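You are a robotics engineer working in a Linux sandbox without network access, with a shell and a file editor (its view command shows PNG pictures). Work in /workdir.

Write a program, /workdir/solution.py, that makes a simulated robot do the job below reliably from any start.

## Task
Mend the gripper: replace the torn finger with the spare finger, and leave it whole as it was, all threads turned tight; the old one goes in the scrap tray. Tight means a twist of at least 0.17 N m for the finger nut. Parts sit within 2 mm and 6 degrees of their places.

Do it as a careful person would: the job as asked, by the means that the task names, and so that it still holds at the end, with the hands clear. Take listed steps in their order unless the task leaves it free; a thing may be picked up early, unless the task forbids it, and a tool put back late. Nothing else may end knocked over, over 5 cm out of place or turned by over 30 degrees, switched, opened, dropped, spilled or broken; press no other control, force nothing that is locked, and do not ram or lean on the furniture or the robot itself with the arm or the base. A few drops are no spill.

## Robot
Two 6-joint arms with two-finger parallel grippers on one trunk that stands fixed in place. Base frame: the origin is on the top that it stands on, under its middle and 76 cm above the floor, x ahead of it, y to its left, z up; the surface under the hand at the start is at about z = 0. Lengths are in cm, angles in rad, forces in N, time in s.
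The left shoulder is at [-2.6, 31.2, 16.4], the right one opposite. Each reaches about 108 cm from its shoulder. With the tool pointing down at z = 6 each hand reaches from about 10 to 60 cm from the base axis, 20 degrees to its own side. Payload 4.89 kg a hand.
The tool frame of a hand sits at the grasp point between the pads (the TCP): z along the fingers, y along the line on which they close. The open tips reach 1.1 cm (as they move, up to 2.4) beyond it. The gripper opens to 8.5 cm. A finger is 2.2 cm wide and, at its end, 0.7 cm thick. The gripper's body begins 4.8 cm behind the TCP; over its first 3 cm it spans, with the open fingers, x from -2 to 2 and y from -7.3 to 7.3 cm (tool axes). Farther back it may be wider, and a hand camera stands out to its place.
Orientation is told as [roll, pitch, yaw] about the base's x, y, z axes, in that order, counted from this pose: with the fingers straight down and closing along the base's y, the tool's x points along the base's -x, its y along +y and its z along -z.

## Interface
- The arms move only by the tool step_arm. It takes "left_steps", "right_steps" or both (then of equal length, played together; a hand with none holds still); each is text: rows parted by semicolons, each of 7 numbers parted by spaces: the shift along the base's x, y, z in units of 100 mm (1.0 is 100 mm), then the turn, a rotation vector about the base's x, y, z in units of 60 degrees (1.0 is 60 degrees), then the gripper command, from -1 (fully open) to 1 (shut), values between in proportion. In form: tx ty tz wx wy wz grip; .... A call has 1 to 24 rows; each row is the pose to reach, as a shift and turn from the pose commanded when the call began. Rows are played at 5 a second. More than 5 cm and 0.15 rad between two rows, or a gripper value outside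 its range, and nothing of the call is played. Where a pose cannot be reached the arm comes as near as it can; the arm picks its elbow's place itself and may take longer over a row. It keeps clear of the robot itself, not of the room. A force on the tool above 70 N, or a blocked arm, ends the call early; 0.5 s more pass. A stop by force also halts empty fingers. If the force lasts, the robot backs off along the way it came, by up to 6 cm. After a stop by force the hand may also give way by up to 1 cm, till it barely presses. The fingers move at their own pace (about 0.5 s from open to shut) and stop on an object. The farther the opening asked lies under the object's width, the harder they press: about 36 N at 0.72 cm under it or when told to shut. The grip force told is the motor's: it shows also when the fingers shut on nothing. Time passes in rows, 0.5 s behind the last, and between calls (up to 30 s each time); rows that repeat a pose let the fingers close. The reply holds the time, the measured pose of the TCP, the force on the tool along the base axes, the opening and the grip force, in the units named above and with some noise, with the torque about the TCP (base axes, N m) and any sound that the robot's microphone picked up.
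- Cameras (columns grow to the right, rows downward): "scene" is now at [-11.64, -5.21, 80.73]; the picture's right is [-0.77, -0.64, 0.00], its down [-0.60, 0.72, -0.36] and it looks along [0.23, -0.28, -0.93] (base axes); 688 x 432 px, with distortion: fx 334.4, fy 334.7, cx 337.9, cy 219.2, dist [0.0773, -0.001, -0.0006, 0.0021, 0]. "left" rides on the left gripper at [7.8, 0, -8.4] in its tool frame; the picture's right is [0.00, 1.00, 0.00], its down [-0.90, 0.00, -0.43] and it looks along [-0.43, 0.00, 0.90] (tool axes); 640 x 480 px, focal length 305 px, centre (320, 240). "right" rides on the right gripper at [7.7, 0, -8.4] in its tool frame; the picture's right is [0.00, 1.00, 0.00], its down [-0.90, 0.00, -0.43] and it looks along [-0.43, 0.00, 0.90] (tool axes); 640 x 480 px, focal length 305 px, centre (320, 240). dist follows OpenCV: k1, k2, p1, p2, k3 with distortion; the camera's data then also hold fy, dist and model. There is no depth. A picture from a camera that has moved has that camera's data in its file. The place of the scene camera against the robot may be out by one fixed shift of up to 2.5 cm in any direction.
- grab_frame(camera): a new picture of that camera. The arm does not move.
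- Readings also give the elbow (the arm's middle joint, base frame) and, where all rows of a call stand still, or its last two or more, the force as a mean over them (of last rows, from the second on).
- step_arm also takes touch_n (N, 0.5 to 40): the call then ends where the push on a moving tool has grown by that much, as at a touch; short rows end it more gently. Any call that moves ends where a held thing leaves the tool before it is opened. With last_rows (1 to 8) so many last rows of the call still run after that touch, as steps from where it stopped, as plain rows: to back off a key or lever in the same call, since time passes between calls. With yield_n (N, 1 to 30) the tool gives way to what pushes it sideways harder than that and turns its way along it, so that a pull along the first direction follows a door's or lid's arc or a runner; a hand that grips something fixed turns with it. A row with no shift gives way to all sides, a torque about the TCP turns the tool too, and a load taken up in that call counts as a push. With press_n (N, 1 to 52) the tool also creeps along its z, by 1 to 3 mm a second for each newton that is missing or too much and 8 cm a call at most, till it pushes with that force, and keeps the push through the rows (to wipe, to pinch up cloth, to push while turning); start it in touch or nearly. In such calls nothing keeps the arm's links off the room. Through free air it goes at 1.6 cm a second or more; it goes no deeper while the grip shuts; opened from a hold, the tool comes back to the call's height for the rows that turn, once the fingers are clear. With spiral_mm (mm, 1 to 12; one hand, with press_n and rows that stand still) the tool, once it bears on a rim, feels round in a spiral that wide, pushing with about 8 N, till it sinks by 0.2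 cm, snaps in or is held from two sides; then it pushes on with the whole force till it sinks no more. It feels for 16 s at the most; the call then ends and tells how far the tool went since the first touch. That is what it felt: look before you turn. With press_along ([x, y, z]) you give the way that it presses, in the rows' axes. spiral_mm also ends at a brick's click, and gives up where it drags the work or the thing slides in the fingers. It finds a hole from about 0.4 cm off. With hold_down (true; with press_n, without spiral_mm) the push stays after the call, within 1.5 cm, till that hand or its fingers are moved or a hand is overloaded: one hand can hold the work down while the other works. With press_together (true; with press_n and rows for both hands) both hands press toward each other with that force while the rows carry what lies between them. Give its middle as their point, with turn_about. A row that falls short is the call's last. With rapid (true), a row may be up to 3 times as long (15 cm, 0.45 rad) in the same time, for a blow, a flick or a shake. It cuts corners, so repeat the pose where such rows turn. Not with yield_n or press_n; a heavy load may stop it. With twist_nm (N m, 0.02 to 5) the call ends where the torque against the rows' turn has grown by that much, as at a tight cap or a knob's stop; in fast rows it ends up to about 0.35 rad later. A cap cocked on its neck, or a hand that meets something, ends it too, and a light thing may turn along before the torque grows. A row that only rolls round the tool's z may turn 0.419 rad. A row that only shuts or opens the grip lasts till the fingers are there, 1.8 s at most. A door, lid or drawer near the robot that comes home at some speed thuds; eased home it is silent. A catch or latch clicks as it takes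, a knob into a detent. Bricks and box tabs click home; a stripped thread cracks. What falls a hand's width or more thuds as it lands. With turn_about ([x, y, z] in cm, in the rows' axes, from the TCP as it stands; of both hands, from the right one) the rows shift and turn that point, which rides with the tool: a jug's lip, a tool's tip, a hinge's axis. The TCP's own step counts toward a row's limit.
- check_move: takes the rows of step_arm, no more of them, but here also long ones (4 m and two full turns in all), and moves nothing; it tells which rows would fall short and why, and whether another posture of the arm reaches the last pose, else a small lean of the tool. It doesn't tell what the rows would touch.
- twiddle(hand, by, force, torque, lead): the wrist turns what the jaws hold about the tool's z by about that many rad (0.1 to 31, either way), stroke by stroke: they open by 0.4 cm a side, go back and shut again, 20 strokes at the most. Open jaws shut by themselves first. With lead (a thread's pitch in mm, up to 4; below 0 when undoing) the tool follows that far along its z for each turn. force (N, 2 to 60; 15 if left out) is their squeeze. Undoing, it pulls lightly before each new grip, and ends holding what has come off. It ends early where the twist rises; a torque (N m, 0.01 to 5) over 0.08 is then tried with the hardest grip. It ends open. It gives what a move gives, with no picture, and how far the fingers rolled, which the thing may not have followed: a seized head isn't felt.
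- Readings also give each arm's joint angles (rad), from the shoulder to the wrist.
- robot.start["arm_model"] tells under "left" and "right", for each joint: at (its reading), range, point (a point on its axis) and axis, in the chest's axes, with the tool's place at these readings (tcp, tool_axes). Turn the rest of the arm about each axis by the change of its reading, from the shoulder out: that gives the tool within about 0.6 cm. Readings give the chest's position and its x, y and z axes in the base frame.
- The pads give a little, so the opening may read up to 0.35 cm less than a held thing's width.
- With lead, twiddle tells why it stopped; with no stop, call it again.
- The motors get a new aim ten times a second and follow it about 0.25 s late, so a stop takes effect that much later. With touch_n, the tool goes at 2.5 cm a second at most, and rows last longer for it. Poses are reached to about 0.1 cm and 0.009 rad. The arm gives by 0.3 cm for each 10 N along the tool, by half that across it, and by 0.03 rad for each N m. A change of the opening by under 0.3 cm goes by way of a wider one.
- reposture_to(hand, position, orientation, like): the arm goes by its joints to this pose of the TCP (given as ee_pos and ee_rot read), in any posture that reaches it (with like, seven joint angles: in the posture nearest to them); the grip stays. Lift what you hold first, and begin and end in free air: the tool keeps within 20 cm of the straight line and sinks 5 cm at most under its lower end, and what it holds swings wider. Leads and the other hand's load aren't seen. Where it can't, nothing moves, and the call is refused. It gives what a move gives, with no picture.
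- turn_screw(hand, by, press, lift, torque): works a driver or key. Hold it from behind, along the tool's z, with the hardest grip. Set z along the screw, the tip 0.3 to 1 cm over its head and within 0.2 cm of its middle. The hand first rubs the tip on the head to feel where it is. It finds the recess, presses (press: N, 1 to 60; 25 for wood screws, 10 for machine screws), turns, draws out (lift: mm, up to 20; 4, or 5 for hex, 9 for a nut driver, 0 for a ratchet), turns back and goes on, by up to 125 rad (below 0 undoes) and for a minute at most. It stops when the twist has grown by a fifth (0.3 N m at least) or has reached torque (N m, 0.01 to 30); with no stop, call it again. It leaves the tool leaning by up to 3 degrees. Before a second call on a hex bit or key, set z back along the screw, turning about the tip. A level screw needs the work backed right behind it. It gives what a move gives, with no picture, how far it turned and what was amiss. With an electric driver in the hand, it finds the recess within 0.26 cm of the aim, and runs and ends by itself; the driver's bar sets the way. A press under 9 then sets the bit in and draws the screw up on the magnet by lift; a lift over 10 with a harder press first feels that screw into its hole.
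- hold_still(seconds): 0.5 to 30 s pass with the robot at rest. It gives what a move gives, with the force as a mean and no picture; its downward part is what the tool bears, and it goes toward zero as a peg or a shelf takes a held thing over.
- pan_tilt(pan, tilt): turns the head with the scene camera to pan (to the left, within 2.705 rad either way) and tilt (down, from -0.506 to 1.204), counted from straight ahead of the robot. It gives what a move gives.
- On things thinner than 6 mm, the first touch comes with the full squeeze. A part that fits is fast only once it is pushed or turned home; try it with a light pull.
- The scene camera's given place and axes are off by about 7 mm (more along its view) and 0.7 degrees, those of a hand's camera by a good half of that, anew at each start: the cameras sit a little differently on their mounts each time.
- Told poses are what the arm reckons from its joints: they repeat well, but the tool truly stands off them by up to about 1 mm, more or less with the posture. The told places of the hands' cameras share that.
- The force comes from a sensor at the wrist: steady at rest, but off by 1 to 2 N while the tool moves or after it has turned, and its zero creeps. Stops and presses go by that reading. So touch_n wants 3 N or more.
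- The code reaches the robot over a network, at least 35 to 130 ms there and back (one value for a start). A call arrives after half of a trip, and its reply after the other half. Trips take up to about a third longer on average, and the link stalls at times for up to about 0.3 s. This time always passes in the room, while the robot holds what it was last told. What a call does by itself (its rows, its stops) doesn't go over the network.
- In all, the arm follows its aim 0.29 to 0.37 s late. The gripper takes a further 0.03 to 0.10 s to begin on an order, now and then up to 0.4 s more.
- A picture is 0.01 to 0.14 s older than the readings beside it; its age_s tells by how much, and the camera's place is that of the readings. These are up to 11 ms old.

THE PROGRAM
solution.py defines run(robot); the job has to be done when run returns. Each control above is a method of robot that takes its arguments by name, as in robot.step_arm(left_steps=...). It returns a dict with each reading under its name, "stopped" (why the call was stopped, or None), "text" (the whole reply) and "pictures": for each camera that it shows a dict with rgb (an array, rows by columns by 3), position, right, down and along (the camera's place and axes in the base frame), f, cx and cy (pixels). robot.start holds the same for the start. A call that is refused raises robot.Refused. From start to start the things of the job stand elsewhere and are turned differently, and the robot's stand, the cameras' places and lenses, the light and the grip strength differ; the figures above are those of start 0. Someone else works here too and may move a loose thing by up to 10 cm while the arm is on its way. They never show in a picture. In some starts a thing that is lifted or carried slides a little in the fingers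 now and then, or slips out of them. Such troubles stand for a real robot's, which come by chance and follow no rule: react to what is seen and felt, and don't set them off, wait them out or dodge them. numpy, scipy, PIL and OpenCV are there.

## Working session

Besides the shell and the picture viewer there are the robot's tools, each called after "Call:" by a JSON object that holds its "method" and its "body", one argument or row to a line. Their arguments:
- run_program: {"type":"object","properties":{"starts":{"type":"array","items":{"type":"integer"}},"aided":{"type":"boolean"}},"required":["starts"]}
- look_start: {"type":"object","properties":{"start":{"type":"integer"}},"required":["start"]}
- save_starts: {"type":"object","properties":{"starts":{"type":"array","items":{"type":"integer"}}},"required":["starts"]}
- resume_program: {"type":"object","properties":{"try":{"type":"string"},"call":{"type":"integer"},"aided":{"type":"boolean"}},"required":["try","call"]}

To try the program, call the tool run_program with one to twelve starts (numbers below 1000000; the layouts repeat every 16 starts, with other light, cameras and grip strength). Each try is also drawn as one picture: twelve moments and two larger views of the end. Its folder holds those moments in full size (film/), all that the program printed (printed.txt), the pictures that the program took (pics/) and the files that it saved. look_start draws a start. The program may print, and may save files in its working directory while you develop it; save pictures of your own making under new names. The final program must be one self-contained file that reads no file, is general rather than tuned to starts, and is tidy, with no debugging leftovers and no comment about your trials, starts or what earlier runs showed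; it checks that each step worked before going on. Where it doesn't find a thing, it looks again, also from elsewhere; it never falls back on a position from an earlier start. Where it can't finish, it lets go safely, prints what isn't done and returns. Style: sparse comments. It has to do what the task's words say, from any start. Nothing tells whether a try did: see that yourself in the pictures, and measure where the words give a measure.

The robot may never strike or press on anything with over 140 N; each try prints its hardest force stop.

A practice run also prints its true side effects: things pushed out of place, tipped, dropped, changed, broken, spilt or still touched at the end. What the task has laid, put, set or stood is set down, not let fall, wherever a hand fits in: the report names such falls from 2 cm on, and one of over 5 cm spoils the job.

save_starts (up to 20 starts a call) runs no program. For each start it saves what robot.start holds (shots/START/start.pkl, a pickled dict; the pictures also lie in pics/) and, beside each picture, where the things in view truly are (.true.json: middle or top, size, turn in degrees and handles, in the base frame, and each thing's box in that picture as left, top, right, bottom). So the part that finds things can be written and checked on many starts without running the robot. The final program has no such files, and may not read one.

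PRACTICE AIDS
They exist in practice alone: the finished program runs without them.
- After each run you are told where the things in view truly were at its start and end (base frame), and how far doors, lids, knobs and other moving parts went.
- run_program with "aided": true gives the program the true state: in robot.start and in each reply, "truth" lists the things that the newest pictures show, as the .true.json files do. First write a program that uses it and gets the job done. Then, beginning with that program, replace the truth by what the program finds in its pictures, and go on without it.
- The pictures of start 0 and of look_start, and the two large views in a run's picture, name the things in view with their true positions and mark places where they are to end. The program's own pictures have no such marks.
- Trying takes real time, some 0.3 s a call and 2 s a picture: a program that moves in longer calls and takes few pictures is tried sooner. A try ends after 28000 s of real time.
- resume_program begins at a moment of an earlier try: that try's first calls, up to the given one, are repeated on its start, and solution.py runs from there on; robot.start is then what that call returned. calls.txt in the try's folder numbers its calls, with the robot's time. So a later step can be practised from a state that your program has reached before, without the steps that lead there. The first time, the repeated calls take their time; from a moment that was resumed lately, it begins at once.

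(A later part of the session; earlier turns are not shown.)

```bash
cd /workdir && wc -l dev/p1_vision.py dev/p2_arm.py dev/p3_job.py && cat dev/p1_vision.py
```

```text
  645 dev/p1_vision.py
  165 dev/p2_arm.py
  673 dev/p3_job.py
 1483 total
"""Replace the torn finger of a bench-mounted gripper with the spare one.

Lengths are in cm. Poses are 4x4 matrices in the base frame unless named otherwise.
"""
from contextlib import suppress
from functools import cached_property, lru_cache
from itertools import chain, combinations, islice, product

import cv2
import numpy as np
from scipy.ndimage import distance_transform_edt, label, map_coordinates
from scipy.spatial.transform import Rotation

EX, EY, EZ = np.eye(3)
TOOL_DOWN = np.diag([-1.0, 1.0, -1.0])
METAL, HOLE, CREASE, ORANGE, BLUE, RED, RUBBER = range(7)
UPRIGHT, BRINK = 0, -1


class Failure(Exception):
    pass


class Blocked(Failure):
    pass


class Missed(Blocked):
    pass


class Slipped(Failure):
    pass


# ---------------------------------------------------------------- geometry

def unit(v):
    v = np.asarray(v, float)
    return v / (np.linalg.norm(v, axis=-1, keepdims=True) + 1e-12)


def turn(w):
    return Rotation.from_rotvec(w).as_matrix()


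def rotvec(R):
    return Rotation.from_matrix(R).as_rotvec()


def swing(a, b):
    """Shortest rotation that takes the direction a to b."""
    axis = np.cross(a, b)
    return turn(unit(axis) * np.arctan2(np.linalg.norm(axis), a @ b))


def pose(p=(0, 0, 0), R=np.eye(3)):
    T = np.eye(4)
    T[:3, :3], T[:3, 3] = R, p
    return T


def inv(T):
    return pose(-T[:3, :3].T @ T[:3, 3], T[:3, :3].T)


def apply(T, X):
    return np.asarray(X, float) @ T[:3, :3].T + T[:3, 3]


def shifted(T, d):
    return pose(T[:3, 3] + d, T[:3, :3])


def turned(T, R, about):
    return pose(about + R @ (T[:3, 3] - about), R @ T[:3, :3])


def lean(T):
    """Angle between the z axis of a pose and straight up."""
    return np.arccos(np.clip(T[2, 2], -1, 1))


def first_item(pair):
    return pair[0]


def ramp(x, low, high):
    return np.clip((x - low) / (high - low), 0, 1)


class Boxes:
    def __init__(self, *corners):
        c = np.array(corners, float).reshape(-1, 2, 3)
        self.lo, self.hi = c.min(1), c.max(1)

    def hide(self, eye, X, grow=0.0):
        d = (X - eye)[:, None]
        d = np.where(np.abs(d) < 1e-9, 1e-9, d)
        a, b = (self.lo - grow - eye) / d, (self.hi + grow - eye) / d
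        near, far = np.minimum(a, b).max(2), np.maximum(a, b).min(2)
        return ((near < far) & (near < 1) & (far > 0)).any(1)

    def distance(self, X):
        q = np.maximum(self.lo - X[:, None], X[:, None] - self.hi)
        return (np.linalg.norm(np.maximum(q, 0), axis=2) + np.minimum(q.max(2), 0)).min(1)

    @cached_property
    def skin(self):
        points = []
        for lo, hi in zip(self.lo, self.hi):
            step = 0.7 if (hi - lo).max() < 5 else 1.4
            axes = [np.linspace(a, b, int((b - a) / step) + 2) for a, b in zip(lo, hi)]
            X = np.array(list(product(*axes)))
            points.append(X[((X == lo) | (X == hi)).any(1)])
        return np.vstack(points)


class Pegs:
    """Upright cylinders on the z axis, each given as radius, bottom, top."""

    def __init__(self, *pegs):
        self.r, self.z0, self.z1 = np.array(pegs, float).T

    def hide(self, eye, X, grow=0.0):
        d = X - eye
        a, b = (d[:, :2] ** 2).sum(1)[:, None] + 1e-12, (d[:, :2] @ eye[:2])[:, None]
        root = np.sqrt(np.maximum(b * b - a * (eye[:2] @ eye[:2] - (self.r + grow) ** 2), 0))
        dz = np.where(np.abs(d[:, 2:]) < 1e-9, 1e-9, d[:, 2:])
        u, v = (self.z0 - grow - eye[2]) / dz, (self.z1 + grow - eye[2]) / dz
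        near = np.maximum((-b - root) / a, np.minimum(u, v))
        far = np.minimum((-b + root) / a, np.maximum(u, v))
        return ((near < far) & (near < 1) & (far > 0)).any(1)

    def distance(self, X):
        q = np.stack([np.hypot(X[:, :1], X[:, 1:2]) - self.r,
                      np.maximum(self.z0 - X[:, 2:], X[:, 2:] - self.z1)], 2)
        return (np.linalg.norm(np.maximum(q, 0), axis=2) + np.minimum(q.max(2), 0)).min(1)

    @cached_property
    def skin(self):
        return np.array([(r * np.cos(a), r * np.sin(a), z) for r, z0, z1 in zip(self.r, self.z0, self.z1)
                         for z in (z0, z1) for a in np.arange(24) * np.pi / 12])


# ---------------------------------------------------------------- shapes
# An edge sample is a row: point, the normals of the two faces that meet there, their two colours.
# A face sample is a row: point, normal, colour.

def edge_line(a, b, n1, n2, colours, count):
    s = (np.arange(count)[:, None] + 1) / (count + 1)
    return np.hstack([np.array(a) * (1 - s) + np.array(b) * s, np.tile(np.r_[n1, n2, colours], (count, 1))])


def edge_ring(x, radius, z, up, colour, count):
    a = np.arange(count) * 2 * np.pi / count
    out = np.c_[np.cos(a), np.sin(a), 0 * a]
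    return np.hstack([radius * out + [x, 0, z], np.tile(up * EZ, (count, 1)),
                      -out if colour == HOLE else out, np.full((count, 2), colour)])


def face_grid(xs, ys, zs, normal, colour):
    return np.array([np.r_[p, normal, colour] for p in product(xs, ys, zs)])


def tool_tip(gap):
    return np.sqrt(5.75 ** 2 - (gap / 2 - 0.57) ** 2) - 3.3


@lru_cache(None)
def jaws(gap):
    """The robot's own fingers in the tool frame."""
    h, tip = gap / 2, tool_tip(gap)
    boxes = []
    for s in (1, -1):
        boxes += [((-1.1, s * h, tip - 3.75), (1.1, s * (h + 0.75), tip)),
                  ((-0.9, s * (h + 0.7), tip - 3.75), (0.9, s * (h + 1.5), tip - 1.0))]
        for k in range(4):
            z0, z1 = np.interp([k, k + 1], [0, 4], [tip - 3.7, -7.8])
            inner = np.interp(k + 1, [1, 4], [h + 0.1, 0.7])
            outer = np.interp(k + 1, [0, 1.6, 4], [h + 2.0, h + 3.4, 7.0])
            boxes.append(((-1.9, s * inner, z0), (1.9, s * outer, z1)))
    return Boxes(*boxes, ((-2, -4, -7.8), (2, 4, -4.8)))


WRIST = Boxes(((-3.8, -4.2, -26), (3.8, 4.2, -7.8)), ((3.8, -2.6, -12.5), (10.2, 2.6, -7.2)))


class Shape:
    """up_ways are the directions that can point up at rest; let go with `brink` up, it falls onto another side."""
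    solid, brink = None, None
    up_ways = (EZ,)
    yaws = 48

    @cached_property
    def middle(self):
        return (self.solid.skin.min(0) + self.solid.skin.max(0)) / 2

    def resting(self, way, yaw, xy):
        """Pose on the bench, one of its ways up, with its middle over xy."""
        up = self.brink if way == BRINK else self.up_ways[way]
        R = turn(yaw * EZ) @ (swing(up, EZ) if up[2] > -0.999 else TOOL_DOWN)
        return pose(np.r_[xy - (R @ self.middle)[:2], -(self.solid.skin @ R[2]).min()], R)

    def edges(self, eye):
        return self.fixed_edges


class Finger(Shape):
    """Origin under the stud hole, x toward the toe of the foot, z up the blade."""
    TOE, PIN, BACK, HEEL, FRONT = 0.9, -2.2, -3.7, -4.7, -5.04
    HALF, FOOT, PAD, TOP = 0.9, 0.8, 2.0, 4.85
    colour = ORANGE
    solid = Boxes(((TOE, -HALF, 0), (HEEL, HALF, FOOT)), ((BACK, -HALF, 0), (HEEL, HALF, TOP)),
                  ((BACK, -HALF, PAD), (FRONT, HALF, TOP)))
    up_ways = (EZ, EY, -EY, unit((1, 0, 0.16)), unit((-4.05, 0, -4.6)))
    brink = unit((-0.7, 0, 0.7))
    # Grips: point, closing axis, width.
    grips = (((-4.3, 0, 3.7), EY, 1.8), ((-4.36, 0, 3.7), EX, 1.33), ((-2.6, 0, 0.4), EY, 1.8),
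             ((-1.4, 0, 0.4), EZ, 0.8))

    def __init__(self, name, worn):
        self.name, self.worn = name, worn
        toe, back, heel, front = self.TOE, self.BACK, self.HEEL, self.FRONT
        w, foot, pad, top = self.HALF, self.FOOT, self.PAD, self.TOP
        metal, cap, rubber = (METAL, METAL), (ORANGE, METAL), (ORANGE, ORANGE)
        E = [edge_line((toe, -w, foot), (toe, w, foot), EZ, EX, metal, 9),
             edge_line((toe, -w, 0), (toe, w, 0), -EZ, EX, metal, 4),
             edge_line((heel, -w, 0), (heel, w, 0), -EZ, -EX, metal, 4),
             edge_line((back, -w, foot), (back, w, foot), EZ, EX, (CREASE, CREASE), 9),
             edge_line((back - 0.01, -w, top - 0.06), (back - 0.01, w, top - 0.06), EZ, EX, cap, 18),
             edge_line((front, -w, top), (front, w, top), EZ, -EX, rubber, 5),
             edge_line((front, -w, pad), (front, w, pad), -EX, -EZ, rubber, 6)]
        F = [face_grid((-4.7, -4.35, -4), (-0.5, 0, 0.5), [top], EZ, ORANGE),
             face_grid([front], (-0.5, 0, 0.5), (2.5, 3.4, 4.3), -EX, ORANGE)]
        for s in (1, -1):
            y, side = s * w, s * EY
            E += [edge_line((toe, y, foot), (back, y, foot), EZ, side, metal, 12),
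                  edge_line((toe, y, 0), (heel, y, 0), -EZ, side, metal, 12),
                  edge_line((back, y, foot), (back, y, top), EX, side, metal, 9),
                  edge_line((heel, y, 0), (heel, y, pad), -EX, side, metal, 4),
                  edge_line((toe, y, 0), (toe, y, foot), EX, side, metal, 2),
                  edge_line((back, y, top), (front, y, top), EZ, side, cap, 5),
                  edge_line((front, y, pad), (front, y, top), -EX, side, rubber, 8)]
            F.append(face_grid([(front + heel) / 2], [y], (2.5, 3.1, 3.7, 4.3), side, ORANGE))
        for x, r in ((0, 0.375), (self.PIN, 0.31)):
            E += [edge_ring(x, r, foot, 1, HOLE, 12), edge_ring(x, r, 0, -1, HOLE, 12)]
        self.fixed_edges, self.faces = np.vstack(E), np.vstack(F)


class Nut(Shape):
    """Origin in the middle of the shank's end, z toward the knurled head."""
    HEAD, SHANK, NECK, TOP = 1.145, 0.69, 2.2, 3.2
    name, colour, worn, yaws = "nut", BLUE, False, 24
    solid = Pegs((HEAD, NECK, TOP), (SHANK, 0, NECK))
    up_ways = (EZ, unit((1, 0, 0.205)), -EZ)
    brink = unit((1, 0, -0.2))
    grips = tuple(((0, 0, z), turn(a * EZ) @ EY, width) for z, width in ((2.7, 2.29), (0.9, 1.38))
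                  for a in np.arange(8) * np.pi / 8) + (((0, 0, TOP / 2), EZ, TOP),)

    def __init__(self):
        self.fixed_edges = np.vstack([edge_ring(0, self.HEAD, self.TOP, 1, BLUE, 48),
                                      edge_ring(0, self.HEAD, self.NECK, -1, BLUE, 32),
                                      edge_ring(0, self.SHANK, 0.05, -1, BLUE, 32)])
        F = [face_grid((-0.6, 0, 0.6), (-0.6, 0, 0.6), [self.TOP], EZ, BLUE)]
        for n in (EX, EY, -EX, -EY):
            F += [np.r_[r * n + z * EZ, n, BLUE] for r, z in ((self.HEAD, 2.7), (self.SHANK, 0.5), (self.SHANK, 1.4))]
            F.append(np.r_[0.9 * n + self.NECK * EZ, -EZ, BLUE])
        self.faces = np.vstack(F)

    def edges(self, eye):
        E = [self.fixed_edges]
        for (r, z0, z1), s in product(((self.HEAD, self.NECK, self.TOP), (self.SHANK, 0, self.NECK)), (1, -1)):
            a = np.arctan2(eye[1], eye[0]) + s * np.arccos(r / max(np.hypot(eye[0], eye[1]), r))
            out, fore = np.array([np.cos(a), np.sin(a), 0]), s * np.array([np.sin(a), -np.cos(a), 0])
            E.append(edge_line(r * out + z0 * EZ, r * out + z1 * EZ, unit(out + fore), unit(out - fore), (BLUE, BLUE), 5))
        return np.vstack(E)


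class Tray(Shape):
    FLOOR, RIM = 0.4, 2.8
    name, colour, worn = "scrap tray", RED, False
    solid = Boxes(((-6, -5, 0), (6, 5, FLOOR)), ((5.5, -5, 0), (6, 5, RIM)), ((-5.5, -5, 0), (-6, 5, RIM)),
                  ((-6, 4.5, 0), (6, 5, RIM)), ((-6, -4.5, 0), (6, -5, RIM)))
    fixed_edges = np.vstack([edge_line(c - along, c + along, EZ, unit(c * (1, 1, 0)), (RED, RED), 14)
                             for c, along in ((np.array([6.05, 0, RIM]), 4.3 * EY), (np.array([-6.05, 0, RIM]), 4.3 * EY),
                                              (np.array([0, 5.05, RIM]), 5.3 * EX), (np.array([0, -5.05, RIM]), 5.3 * EX))])
    faces = face_grid((-4, -2, 0, 2, 4), (-3, -1, 1, 3), [FLOOR], EZ, RED)


NUT, TRAY = Nut(), Tray()
SPARE, TORN = Finger("spare finger", False), Finger("torn finger", True)
STUD = 0.8      # how far the stud stands above a finger's foot
ENGAGE = 0.6    # how far the nut travels on its thread
SEAT = 6.6      # height of the carriages that the fingers stand on
MAST = Pegs((5.5, 0, 80)), np.eye(4)


def gripper_body(half_span):
    """The gripper under repair without its fingers: origin on the bench under its middle, x along its stroke."""
    return Boxes(((-6.3, -4.1, 0), (6.3, 4.1, 0.7)), ((-half_span - 1.1, -2.4, 0), (half_span + 1.1, 2.4, SEAT - 0.8)),
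                 ((-half_span - 1.1, -1.2, 0), (half_span + 1.1, 1.2, SEAT - 0.02)))


# ---------------------------------------------------------------- vision

class View:
    """A picture with the told pose of its camera and what stands in the way."""

    def __init__(self, picture, screens=()):
        self.rgb = np.asarray(picture["rgb"], np.float32)[..., :3]
        axes = np.array([picture["right"], picture["down"], picture["along"]], float).T
        self.told = pose(picture["position"], Rotation.from_matrix(axes).as_matrix())
        self.f = np.array([picture["f"], picture.get("fy", picture["f"])], float)
        self.centre = np.array([picture["cx"], picture["cy"]], float)
        self.k1 = picture["dist"][0] if "dist" in picture else 0.0
        self.screens = list(screens)
        self.offset, self.tool = np.eye(4), None

    @property
    def camera(self):
        return self.told @ self.offset

    def project(self, X):
        c = apply(inv(self.camera), X)
        xy = c[..., :2] / np.maximum(c[..., 2:], 0.1)
        return self.centre + self.f * xy * (1 + self.k1 * (xy ** 2).sum(-1, keepdims=True))

    def on_plane(self, uv, z):
        xy = (np.asarray(uv) - self.centre) / self.f
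        ray = self.camera[:3, :3] @ np.r_[xy / (1 + self.k1 * (xy @ xy)), 1]
        return self.camera[:3, 3] + ray * (z - self.camera[2, 3]) / min(ray[2], -0.05)

    def shows(self, X, grow=-0.03):
        uv = self.project(X)
        seen = ((uv > 5) & (uv < np.array(self.rgb.shape[1::-1]) - 6)).all(1)
        for solid, T in self.screens:
            seen &= ~solid.hide(apply(inv(T), self.camera[:3, 3]), apply(inv(T), X), grow)
        return seen

    @cached_property
    def maps(self):
        """Log brightness, and per colour how surely a pixel has it."""
        r, g, b = np.moveaxis(cv2.GaussianBlur(self.rgb, (0, 0), 0.8), 2, 0)
        glare = ramp(np.maximum(r, b), 232, 252)    # a clipped channel makes a colour look paler
        warm, hue = (r - b) / (r + 20) + 0.12 * glare, (g - b) / np.maximum(r - b, 1)
        return {METAL: np.log((r + g + b) / 3 + 12),
                ORANGE: ramp(warm, 0.38, 0.5) * ramp(hue, 0.1, 0.2) * ramp(hue - 0.12 * glare, 0.75, 0.62),
                RUBBER: ramp(warm, 0.26, 0.34),
                BLUE: ramp((b - np.maximum(r, g)) / (b + 20) + 0.05 * glare, 0.18, 0.27),
                RED: ramp((r - np.maximum(g, b)) / (r + 20), 0.26, 0.38) * ramp(hue, 0.27, 0.17)}

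    def read(self, colour, uv):
        image = self.maps[colour]
        ij = np.clip(np.rint(uv).astype(int), 0, np.array(image.shape[::-1]) - 1)
        return image[ij[..., 1], ij[..., 0]]

    def blobs(self, mask, z, small, large):
        """Centres of the patches in a mask whose area at height z lies between two bounds."""
< truncated lines 365-385 >
...ew):
        shade = np.log(cv2.GaussianBlur(view.rgb, (0, 0), 1.5) + 25)
        slope = np.hypot(cv2.Sobel(shade, -1, 1, 0), cv2.Sobel(shade, -1, 0, 1)).max(2) / 8
        seen = view.shows(self.cells, 0.7) & (unit(view.camera[:3, 3] - self.cells)[:, 2] > 0.65)
        if seen.sum() < 200:
            return
        j, i = np.rint(view.project(self.cells[seen])).astype(int).T
        tint = shade - np.median(shade[i, j], 0)
        busy = np.uint8((slope > 0.035) | (np.ptp(tint, axis=2) > 0.35) | (np.abs(tint.mean(2)) > 0.9))
        _, patch, stats, _ = cv2.connectedComponentsWithStats(busy)
        busy = cv2.dilate(busy * (stats[patch, 4] > 80), np.ones((5, 5), np.uint8))
        self.bare[seen] = busy[i, j] == 0

    def room(self):
        """For each cell, the distance to the nearest one that is not known to be bare."""
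        areas = label(self.bare.reshape(self.COUNT, -1))[0]
        top = np.isin(areas, areas.ravel()[self.near & self.bare])
        return distance_transform_edt(np.pad(top, 1))[1:-1, 1:-1].ravel() * self.CELL

    def bare_under(self, X):
        i, j = np.clip(np.rint((X - self.cells[0])[:, :2] / self.CELL).astype(int), 0, self.COUNT - 1).T
        return self.bare[i * self.COUNT + j]


class Outline:
    """The edges of a shape that a view should show, with the colour on their inner side."""

    def __init__(self, view, shape, T):
        eye = apply(inv(T), view.camera[:3, 3])
        E = shape.edges(eye)
        sight = unit(eye - E[:, :3])
        f1, f2 = (E[:, 3:6] * sight).sum(1), (E[:, 6:9] * sight).sum(1)
        up1, up2 = E[:, 3:6] @ T[2, :3], E[:, 6:9] @ T[2, :3]
        both, hole = np.minimum(f1, f2) > 0.03, E[:, 9] == HOLE
        first = np.where(both, (E[:, 9] != E[:, 10]) | (up1 > up2), f1 > f2) | hole
        colour = np.where(first, E[:, 9], E[:, 10]).astype(int)
        keep = np.where(first, f1, f2) > np.where(hole, 0.5, 0.06)
        keep &= ~(both & (E[:, 9] == E[:, 10]) & (colour >= ORANGE))
        keep &= (both | (colour != CREASE)) & ~shape.solid.hide(eye, E[:, :3], -0.07)
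        if shape.colour != ORANGE:
            keep &= ~shape.solid.hide(eye, E[:, :3] - 20 * sight, -0.04)
        keep[keep] = view.shows(apply(T, E[keep, :3]))
        E, first = E[keep], first[keep, None]
        self.points, self.colour = E[:, :3], colour[keep]
        # Steel shines only where it faces up.
        self.bright = (self.colour == METAL) & (np.where(first[:, 0], up1[keep], up2[keep]) > 0.6)
        self.sure = self.bright | (self.colour != METAL)
        self.uv = view.project(apply(T, self.points))
        along = unit(view.project(apply(T, self.points + 0.01 * np.cross(E[:, 3:6], E[:, 6:9]))) - self.uv)
        face, other = np.where(first, E[:, 3:6], E[:, 6:9]), np.where(first, E[:, 6:9], E[:, 3:6])
        away = view.project(apply(T, self.points + 0.01 * (other - face * (face * other).sum(1, keepdims=True)))) - self.uv
        self.normal = along[:, ::-1] * (1, -1)
        self.normal *= np.where((self.normal * away).sum(1, keepdims=True) < 0, -1, 1)

    def match(self, view, reach):
        """Offsets in pixels to the nearest strong edges, and which of them were found."""
        s = np.arange(-reach - 1.5, reach + 1.6, 0.5)
        n = self.normal[:, None, None]
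        Q = self.uv[:, None, None] + s[:, None, None] * n + np.array([[-1], [0], [1]]) * n[..., ::-1] * (1, -1)
        C = np.stack([map_coordinates(view.rgb[..., c], [Q[..., 1], Q[..., 0]], order=1, mode="nearest").mean(2)
                      for c in range(3)], 2)
        drop, s = C[:, :-4] - C[:, 4:], s[2:-2]
        raw, weight = np.abs(drop.mean(2)), np.tile(np.exp(-0.5 * (s / reach) ** 2), (len(drop), 1))
        for colour, mix in ((ORANGE, (1, 0, -1)), (BLUE, (-1, 0, 1)), (RED, (1, -1, 0))):
            rows = self.colour == colour
            if rows.any():
                raw[rows] = drop[rows] @ mix
                weight[rows] *= 0.1 + view.read(colour, Q[rows, :-4, 1]) * (1 - 0.8 * view.read(colour, Q[rows, 4:, 1] + n[rows, 0]))
        peak = (raw[:, 1:-1] >= raw[:, :-2]) & (raw[:, 1:-1] >= raw[:, 2:])
        i, rows = np.argmax((raw * weight)[:, 1:-1] * peak, 1) + 1, np.arange(len(raw))
        # A hole's chamfer may be bright or dark; its outer edge is the first one met.
        outer = peak & (raw[:, 1:-1] > np.maximum(10, 0.25 * raw.max(1, keepdims=True)))
        i = np.where((self.colour == HOLE) & outer.any(1), outer.argmax(1) + 1, i)
        a, b, c = raw[rows, i - 1], raw[rows, i], raw[rows, i + 1]
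        return s[i] + 0.25 * (a - c) / (a - 2 * b + c - 1e-6), peak[rows, i - 1] & (b > 8)


def likeness(view, shape, T, shifts=np.zeros((1, 3))):
    """How well the picture agrees with the shape at T, from 0 to 1, for each of some small shifts."""
    line = Outline(view, shape, T)
    eye, F = apply(inv(T), view.camera[:3, 3]), shape.faces
    F = F[((F[:, 3:6] * unit(eye - F[:, :3])).sum(1) > 0.3) & ~shape.solid.hide(eye, F[:, :3], -0.04)]
    F = F[view.shows(apply(T, F[:, :3]))]
    uv = view.project(apply(T, line.points) + shifts[:, None])
    inner, outer = uv - 1.8 * line.normal, uv + 1.8 * line.normal

    def contrast(colour, rows):
        return view.read(colour, inner[:, rows]) - view.read(colour, outer[:, rows])

    def mean(values, least):
        return values.sum(1) / max(values.shape[1], least)

    fill = mean(view.read(shape.colour, view.project(apply(T, F[:, :3]) + shifts[:, None])), 4)
    rim = mean(contrast(shape.colour, line.colour == shape.colour), 12 if shape.colour == ORANGE else 24)
    if shape.colour != ORANGE:
        return 0.3 * fill + 0.7 * rim
    steel = mean(np.clip(contrast(METAL, line.bright) / 0.35, -1, 1), 24)
    return 0.1 * fill + 0.15 * rim + 0.75 * steel if shape.worn else 0.25 * fill + 0.25 * rim + 0.5 * steel


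def fit(views, things, reaches=(6, 3, 2, 1.5), calibrate=False):
    """Least-squares fit of outlines to edges. Each thing is (shape, pose, spread of 3 shifts and 3 turns).

    Blur makes outlines look wider, so their bloom is fitted too; with calibrate, also the camera's
    offset from its told pose. Returns the poses and the share of edges that agree.
    """
    poses = [T for _, T, _ in things]
    spread = np.concatenate([s for _, _, s in things] + [[0.2, 0.1], [0.5] * 3 + [0.01] * 3 if calibrate else [1e-6] * 6])
    gone = np.zeros(len(spread))
    gone[-6:] = np.r_[views[0].offset[:3, 3], rotvec(views[0].offset[:3, :3])] * calibrate
    share = 0.0
    for reach in reaches:
        pairs = []
        for view, (k, (shape, _, _)) in product(views, enumerate(things)):
            line = Outline(view, shape, poses[k])
            if len(line.points):
                pairs.append((view, k, line, *line.match(view, reach)))
        counted = sum(line.sure.sum() for _, _, line, _, _ in pairs)
        if not counted:
            return poses, 0.0
        for scale in (max(reach / 2, 0.6), max(reach / 4, 0.5), max(reach / 6, 0.5)):
            A, rhs, agree = np.diag(spread ** -2.0), -gone / spread ** 2, 0
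            for view, k, line, off, found in pairs:
                X, n = apply(poses[k], line.points), line.normal
                c = apply(inv(view.camera), X)
                grad = np.c_[n, -(n * c[:, :2]).sum(1) / c[:, 2]] * view.f[0] / c[:, 2:]
                world = grad @ view.camera[:3, :3].T
                J = np.zeros((len(X), len(spread)))
                J[:, 6 * k:6 * k + 6] = np.c_[world, np.cross(X - apply(poses[k], things[k][0].middle), world)]
                J[:, -8:] = np.c_[line.colour == METAL, line.colour >= ORANGE, -grad, -np.cross(c, grad)]
                miss = off + ((line.uv - view.project(X)) * n).sum(1) - J[:, -8:-6] @ gone[-8:-6]
                w = found * np.where(line.sure, 1, 0.3) / (1 + (miss / scale) ** 2) / (2 * scale) ** 2
                A, rhs = A + J.T @ (J * w[:, None]), rhs + J.T @ (w * miss)
                agree += (line.sure & found & (np.abs(miss) < 1)).sum()
            step = np.linalg.solve(A, rhs)
            gone, share = gone + step, agree / counted
            for k, (shape, _, _) in enumerate(things):
                d = step[6 * k:6 * k + 6]
                poses[k] = shifted(turned(poses[k], turn(d[3:]), apply(poses[k], shape.middle)), d[:3])
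            if calibrate:
                offset = views[0].offset @ pose(step[-6:-3], turn(step[-3:]))
                for view in views:
                    view.offset = offset
    return poses, share


FLAT = (2, 2, 0.1, 0.005, 0.005, 0.4)
FREE = (1, 1, 1, 0.3, 0.3, 0.3)
LEVEL = (0.001, 0.001, 0.001)
HINT, SURE = 0.55, 0.68    # likenesses that are worth a closer look, and that count as a find


def spot_tray(view):
    """Poses at which the picture seems to show the tray, best first, each with its likeness."""
    found = []
    for contour in cv2.findContours(np.uint8(view.maps[RED] > 0.5), cv2.RETR_EXTERNAL, cv2.CHAIN_APPROX_SIMPLE)[0]:
        if cv2.contourArea(contour) > 400:
            rim = np.float32([view.on_plane(uv, TRAY.RIM)[:2] for uv in cv2.convexHull(contour)[:, 0]])
            xy, size, angle = cv2.minAreaRect(rim)
            if 5 < min(size) < 15 and max(size) < 19:
                whole = min(size) > 9.5 and max(size) > 11.5
                for yaw in np.radians([angle, angle + 90]):
                    (T,), share = fit([view], [(TRAY, TRAY.resting(UPRIGHT, yaw, np.array(xy)), FLAT)], (14, 8, 4, 2, 1.5))
                    found.append((0.3 * likeness(view, TRAY, T)[0] + 0.7 * share ** 2 if whole else HINT, T))
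    return sorted(found, key=first_item, reverse=True)


def spot_part(view, shape, floor=0.0):
    """Poses on the bench at which the picture seems to show a part, best first, each with its likeness."""
    seeds = [(uv, True) for uv in view.blobs(view.maps[shape.colour] > 0.5, 2.5, 0.2, 14)]
    if shape is not NUT:
        light = view.maps[METAL]
        ground = cv2.medianBlur(np.uint8(light * 40), 71) / 40
        seeds += [(uv, False) for uv in view.blobs((light > ground + 0.3) & (view.maps[ORANGE] < 0.5), 1, 1.5, 22)]
    grid = np.array([(x, y, 0) for x, y in product(np.linspace(-0.6, 0.6, 5), repeat=2)])
    found = []
    for (uv, coloured), (way, up) in product(seeds, enumerate(shape.up_ways)):
        point = view.on_plane(uv, 2.5)
        if np.linalg.norm(point - view.camera[:3, 3]) > 55 or not view.shows(point[None])[0]:
            continue
        anchor = shape.middle if shape is NUT else np.array([-4.6, 0, 4.2] if coloured else [-1.9, 0, 0.9])
        best = (-1, None)
        for yaw in np.arange(1 if shape is NUT and abs(up[2]) > 0.99 else shape.yaws) * 2 * np.pi / shape.yaws:
            T = shifted(shape.resting(way, yaw, np.zeros(2)), floor * EZ)
            at = apply(T, anchor)
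            T = shifted(T, view.on_plane(uv, at[2]) - at)
            scores = likeness(view, shape, T, grid)
            if scores.max() > best[0]:
                best = scores.max(), shifted(T, grid[scores.argmax()])
        if best[0] > 0.3:
            found.append(refit(view, shape, best[1]))
    return sorted(found, key=first_item, reverse=True)


def refit(view, shape, T, spread=FLAT):
    """Fit a part near a guess; returns its likeness and pose."""
    if shape is NUT and abs(T[2, 2]) > 0.99:
        spread = np.r_[spread[:5], 0.001]
    (T,), share = fit([view], [(shape, T, spread)])
    return 0.6 * likeness(view, shape, T)[0] + 0.4 * share, T


def spot_nut_pair(view):
    """Two upright nuts at one height, as they stand on the gripper; each one's size tells its distance."""
    nuts = []
    mask = (view.maps[BLUE] > 0.5).astype(np.uint8)
    count, labels = cv2.connectedComponents(mask)
    inside = cv2.distanceTransform(mask, cv2.DIST_L2, 5)
    for k in range(1, count):
        depth_map = np.where(labels == k, inside, 0)
        radius = depth_map.max()
        if 5 < radius < 40:
            uv = np.array(np.unravel_index(depth_map.argmax(), mask.shape)[::-1])
            head = apply(view.camera, np.r_[(uv - view.centre) / view.f, 1] * view.f[0] * NUT.HEAD / radius)
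            (T,), share = fit([view], [(NUT, pose(head - 2.8 * EZ), (5, 5, 5, 0.002, 0.002, 0.002))], (6, 4, 3, 2, 1.5))
            if share > 0.6 and likeness(view, NUT, T)[0] > 0.6:
                nuts.append(T)
    for a, b in combinations(nuts, 2):
        d = a[:3, 3] - b[:3, 3]
        if abs(d[2]) < 2.5 and 9 < np.hypot(d[0], d[1]) < 16 and a[2, 3] > 3:
            return [a, b]
    return None


def spot_in_hand(view, shape, guess, search):
    """Merit and pose in the tool frame of a held part, which can only slide and pivot between the pads.

    With search, the guess itself is kept unless another pose fits clearly better.
    """
    told, screens = view.told, view.screens
    view.told, view.screens = inv(view.tool) @ told, [(screens[0][0], np.eye(4))]

    def refine(H, spread=(0.5, 0.03, 0.5, 0.004, 0.2, 0.004), reaches=(4, 3, 2, 1.5, 1.5)):
        (H,), share = fit([view], [(shape, H, spread)], reaches)
        return share + (0.8 if shape is NUT else 0.2) * likeness(view, shape, H)[0], H

    best = refine(guess)
    if search:
        starts = []
        grids = [np.array(list(product(np.arange(-0.9, 1, 0.1), [0], z + np.arange(5) * 0.12))) for z in (-0.8, -0.2, 0.4, 1)]
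        for pitch, grid in product(np.radians(np.arange(-42, 43, 3)), grids):
            H = turned(guess, turn(pitch * EY), 0.7 * EZ)
            line = Outline(view, shape, H)
            uv = view.project(apply(H, line.points) + grid[:, None])
            steps = np.abs(view.read(METAL, uv - 1.5 * line.normal) - view.read(METAL, uv + 1.5 * line.normal))
            scores = ramp(steps, 0, 0.25).sum(1) / max(len(line.points), 60) + 0.4 * likeness(view, shape, H, grid)
            starts.append((scores.max(), shifted(H, grid[scores.argmax()])))
        other = max((refine(H) for _, H in sorted(starts, key=first_item, reverse=True)[:30]), key=first_item)
        best = other if other[0] > best[0] + 0.06 else best
        merit = refine(guess, [1e-4] * 6, (2, 1.5))[0]
        # Depth is seen poorly, so only a shift that shows in the picture counts.
        now, before = (view.project(apply(H, shape.solid.skin)) for H in (best[1], guess))
        if merit > best[0] - 0.15 or np.linalg.norm(now - before, axis=1).mean() < 1.5:
            best = merit, guess
    view.told, view.screens = told, screens
    return best


def rubber_left(view, T):
    """Share of the middle of a finger's cap and pad that is still covered with rubber; None if neither is in sight."""
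    eye, across = apply(inv(T), view.camera[:3, 3]), (-0.3, 0, 0.3)
    F = np.vstack([face_grid((-4.6, -4.35, -4.1), across, [Finger.TOP], EZ, RUBBER),
                   face_grid([Finger.FRONT], across, (3.0, 3.5, 4.0), -EX, RUBBER)])
    X = apply(T, F[(F[:, 3:6] * unit(eye - F[:, :3])).sum(1) > 0.3, :3])
    X = X[view.shows(X)]
    return view.read(RUBBER, view.project(X)).mean() if len(X) > 4 else None
```

```bash
cd /workdir && cat dev/p2_arm.py
```

```text
# ---------------------------------------------------------------- arm

OPEN = 8.5


def wrap(angle):
    return (angle + np.pi) % (2 * np.pi) - np.pi


def heading(v):
    return np.arctan2(v[1], v[0])


def downward(yaw):
    return turn(yaw * EZ) @ TOOL_DOWN


def raised(T, z):
    return shifted(T, max(z - T[2, 3], 0) * EZ)


def apart(A, B):
    """Distance and angle between two poses."""
    return np.linalg.norm((A - B)[:3, 3]), np.linalg.norm(rotvec(A[:3, :3].T @ B[:3, :3]))


class Hand:
    """One arm. Rows count from the commanded pose, `aim`, which is tracked as a running mean of the readings."""

    def __init__(self, robot, side):
        self.robot, self.side = robot, side
        model = robot.start["arm_model"][side]
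        self.base = np.array(model["point"][0]) * (1, 1, 0)
        self.sense = np.sign(model["axis"][0][2])
        self.opening, self.holding = OPEN, False
        self.note(robot.start)

    def note(self, reply, aim=None):
        side = self.side
        R = Rotation.from_euler("xyz", reply[f"{side}_ee_rot"]).as_matrix() @ TOOL_DOWN
        self.tool = pose(reply[f"{side}_ee_pos"], R)
        self.gap, self.joints = reply[f"{side}_finger_gap"], reply[f"{side}_joint angles"]
        self.force = np.array(reply.get(f"{side}_mean force", reply[f"{side}_wrist_force"]))
        self.twist = -R[:, 2] @ reply[f"{side}_moment"]
        if aim is None or reply["stopped"] or apart(aim, self.tool)[0] > 0.5:
            self.aim, self.samples = self.tool, 1
        elif apart(aim, self.aim)[0] > 1.5:
            self.samples = min(self.samples + 1, 8)
            self.aim = pose(aim[:3, 3] + (self.tool - aim)[:3, 3] / self.samples,
                            turn(rotvec(R @ aim[:3, :3].T) / self.samples) @ aim[:3, :3])
        else:
            self.aim = aim
        if self.holding and self.gap < 0.5:
            self.holding = False
            raise Slipped("the part slipped out of the fingers")
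        return reply["stopped"] or ""

    def send(self, control, aim=None, **arguments):
        """Call a control of the robot; returns why it was stopped, if it was."""
        try:
            return self.note(control(**arguments), aim)
        except self.robot.Refused as refusal:
            raise Blocked(f"the robot refused a move ({refusal})") from refusal

    def easy_yaw(self, point):
        """The yaw at which the wrist is in the middle of its range with the tool at a point."""
        return self.sense * self.joints[0] + wrap(heading(point - self.base) - heading(self.tool[:3, 3] - self.base))

    def angles(self, T):
        """Tilt of the tool from straight down, and its yaw as the wrist has to wind to reach it."""
        tilt, easy = swing(-EZ, T[:3, 2]), self.easy_yaw(T[:3, 3])
        return np.r_[rotvec(tilt)[:2], easy + wrap(heading(tilt.T @ -T[:3, 0]) - easy)]

    def winding(self, T):
        return abs(self.angles(T)[2] - self.easy_yaw(T[:3, 3]))

    def path(self, waypoints, step=3.0, start=None):
        poses, a = [], self.aim if start is None else start
        for b in waypoints:
            u, v, d = self.angles(a), self.angles(b), b[:3, 3] - a[:3, 3]
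            count = int(max(np.linalg.norm(d) / step, np.linalg.norm(v - u) / 0.13)) + 1
            for s in np.arange(1, count + 1) / count:
                w = u + s * (v - u)
                poses.append(pose(a[:3, 3] + s * d, turn(w * (1, 1, 0)) @ downward(w[2])))
            a = b
        return poses

    def rows(self, poses, unwrap=False):
        grip, rows, last = np.clip(1 - 2 * self.opening / OPEN, -1, 1), [], np.zeros(3)
        for T in poses:
            w = rotvec(T[:3, :3] @ self.aim[:3, :3].T)
            last = min(w, w - 2 * np.pi * unwrap * unit(w), key=lambda v: np.linalg.norm(v - last))
            rows.append(np.r_[(T - self.aim)[:3, 3] / 10, last / (np.pi / 3), grip])
        return {f"{self.side}_steps": "; ".join(" ".join(f"{x:.5f}" for x in row) for row in rows)}

    def check(self, waypoints):
        poses = self.path(waypoints)
        try:
            return self.robot.check_move(**self.rows(poses[::-max(3, len(poses) // 22 + 1)][::-1], True))["text"]
        except self.robot.Refused:
            return ""

    def can_follow(self, waypoints):
        return "every row is in reach" in self.check(waypoints)

    def can_be_at(self, T):
        return self.winding(T) < 3.1 and "no clear posture" not in self.check([T])

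    def play(self, poses, **options):
        """Follow the poses. Returns whether a stop asked for in the options ended the move."""
        for i in range(0, len(poses), 22):
            part = poses[i:i + 22]
            stopped = self.send(self.robot.step_arm, part[-1], **self.rows(part + part[-1:]), **options)
            if stopped and options:
                return True
            distance, angle = apart(part[-1], self.tool)
            if stopped or distance > 1 or angle > 0.06:
                self.aim = self.tool
                raise Blocked(f"the {self.side} arm stopped short ({stopped or 'out of reach'})")
        return False

    def go(self, *waypoints, step=3.0, **options):
        return self.play(self.path(waypoints, step), **options)

    def lift(self, height, step=1.5):
        self.go(shifted(self.aim, height * EZ), step=step)

    def roll(self, angle, step, **options):
        angles = np.linspace(0, angle, int(abs(angle) / step) + 2)[1:]
        return self.play([self.aim @ pose(R=turn(a * EZ)) for a in angles], **options)

    def twist_against(self, angle):
        """Roll by a small angle and return the torque that opposes it."""
        T = self.aim @ pose(R=turn(angle * EZ))
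        self.send(self.robot.step_arm, T, **self.rows([T]))
        return self.twist

    def rest(self):
        self.play([self.aim] * 4)

    def set_opening(self, opening):
        self.opening, self.holding = opening, False
        self.rest()

    def twiddle(self, **how):
        self.holding = False
        stopped = self.send(self.robot.twiddle, hand=self.side, **how)
        self.opening = self.gap
        return stopped

    def picture(self):
        return self.robot.grab_frame(camera=self.side)["pictures"][self.side]

    def park(self):
        """Fold the arm and swing it round to the back."""
        height, radius, wrist_offset, back = 50, 24, 13.3, 2.4
        self.go(raised(self.aim, height))
        out = (self.aim[:3, 3] - self.base) * (1, 1, 0)
        plane = heading(out) - np.arcsin(wrist_offset / np.linalg.norm(out))
        inward = turn(plane * EZ) @ (np.sqrt(radius ** 2 - wrist_offset ** 2), wrist_offset, self.aim[2, 3])
        folded = pose(self.base + inward, self.aim[:3, :3])
        self.go(folded, step=4.0)
        self.play([turned(folded, turn(a * EZ), self.base) for a in np.arange(0.13, back - self.joints[0], 0.13)])
```

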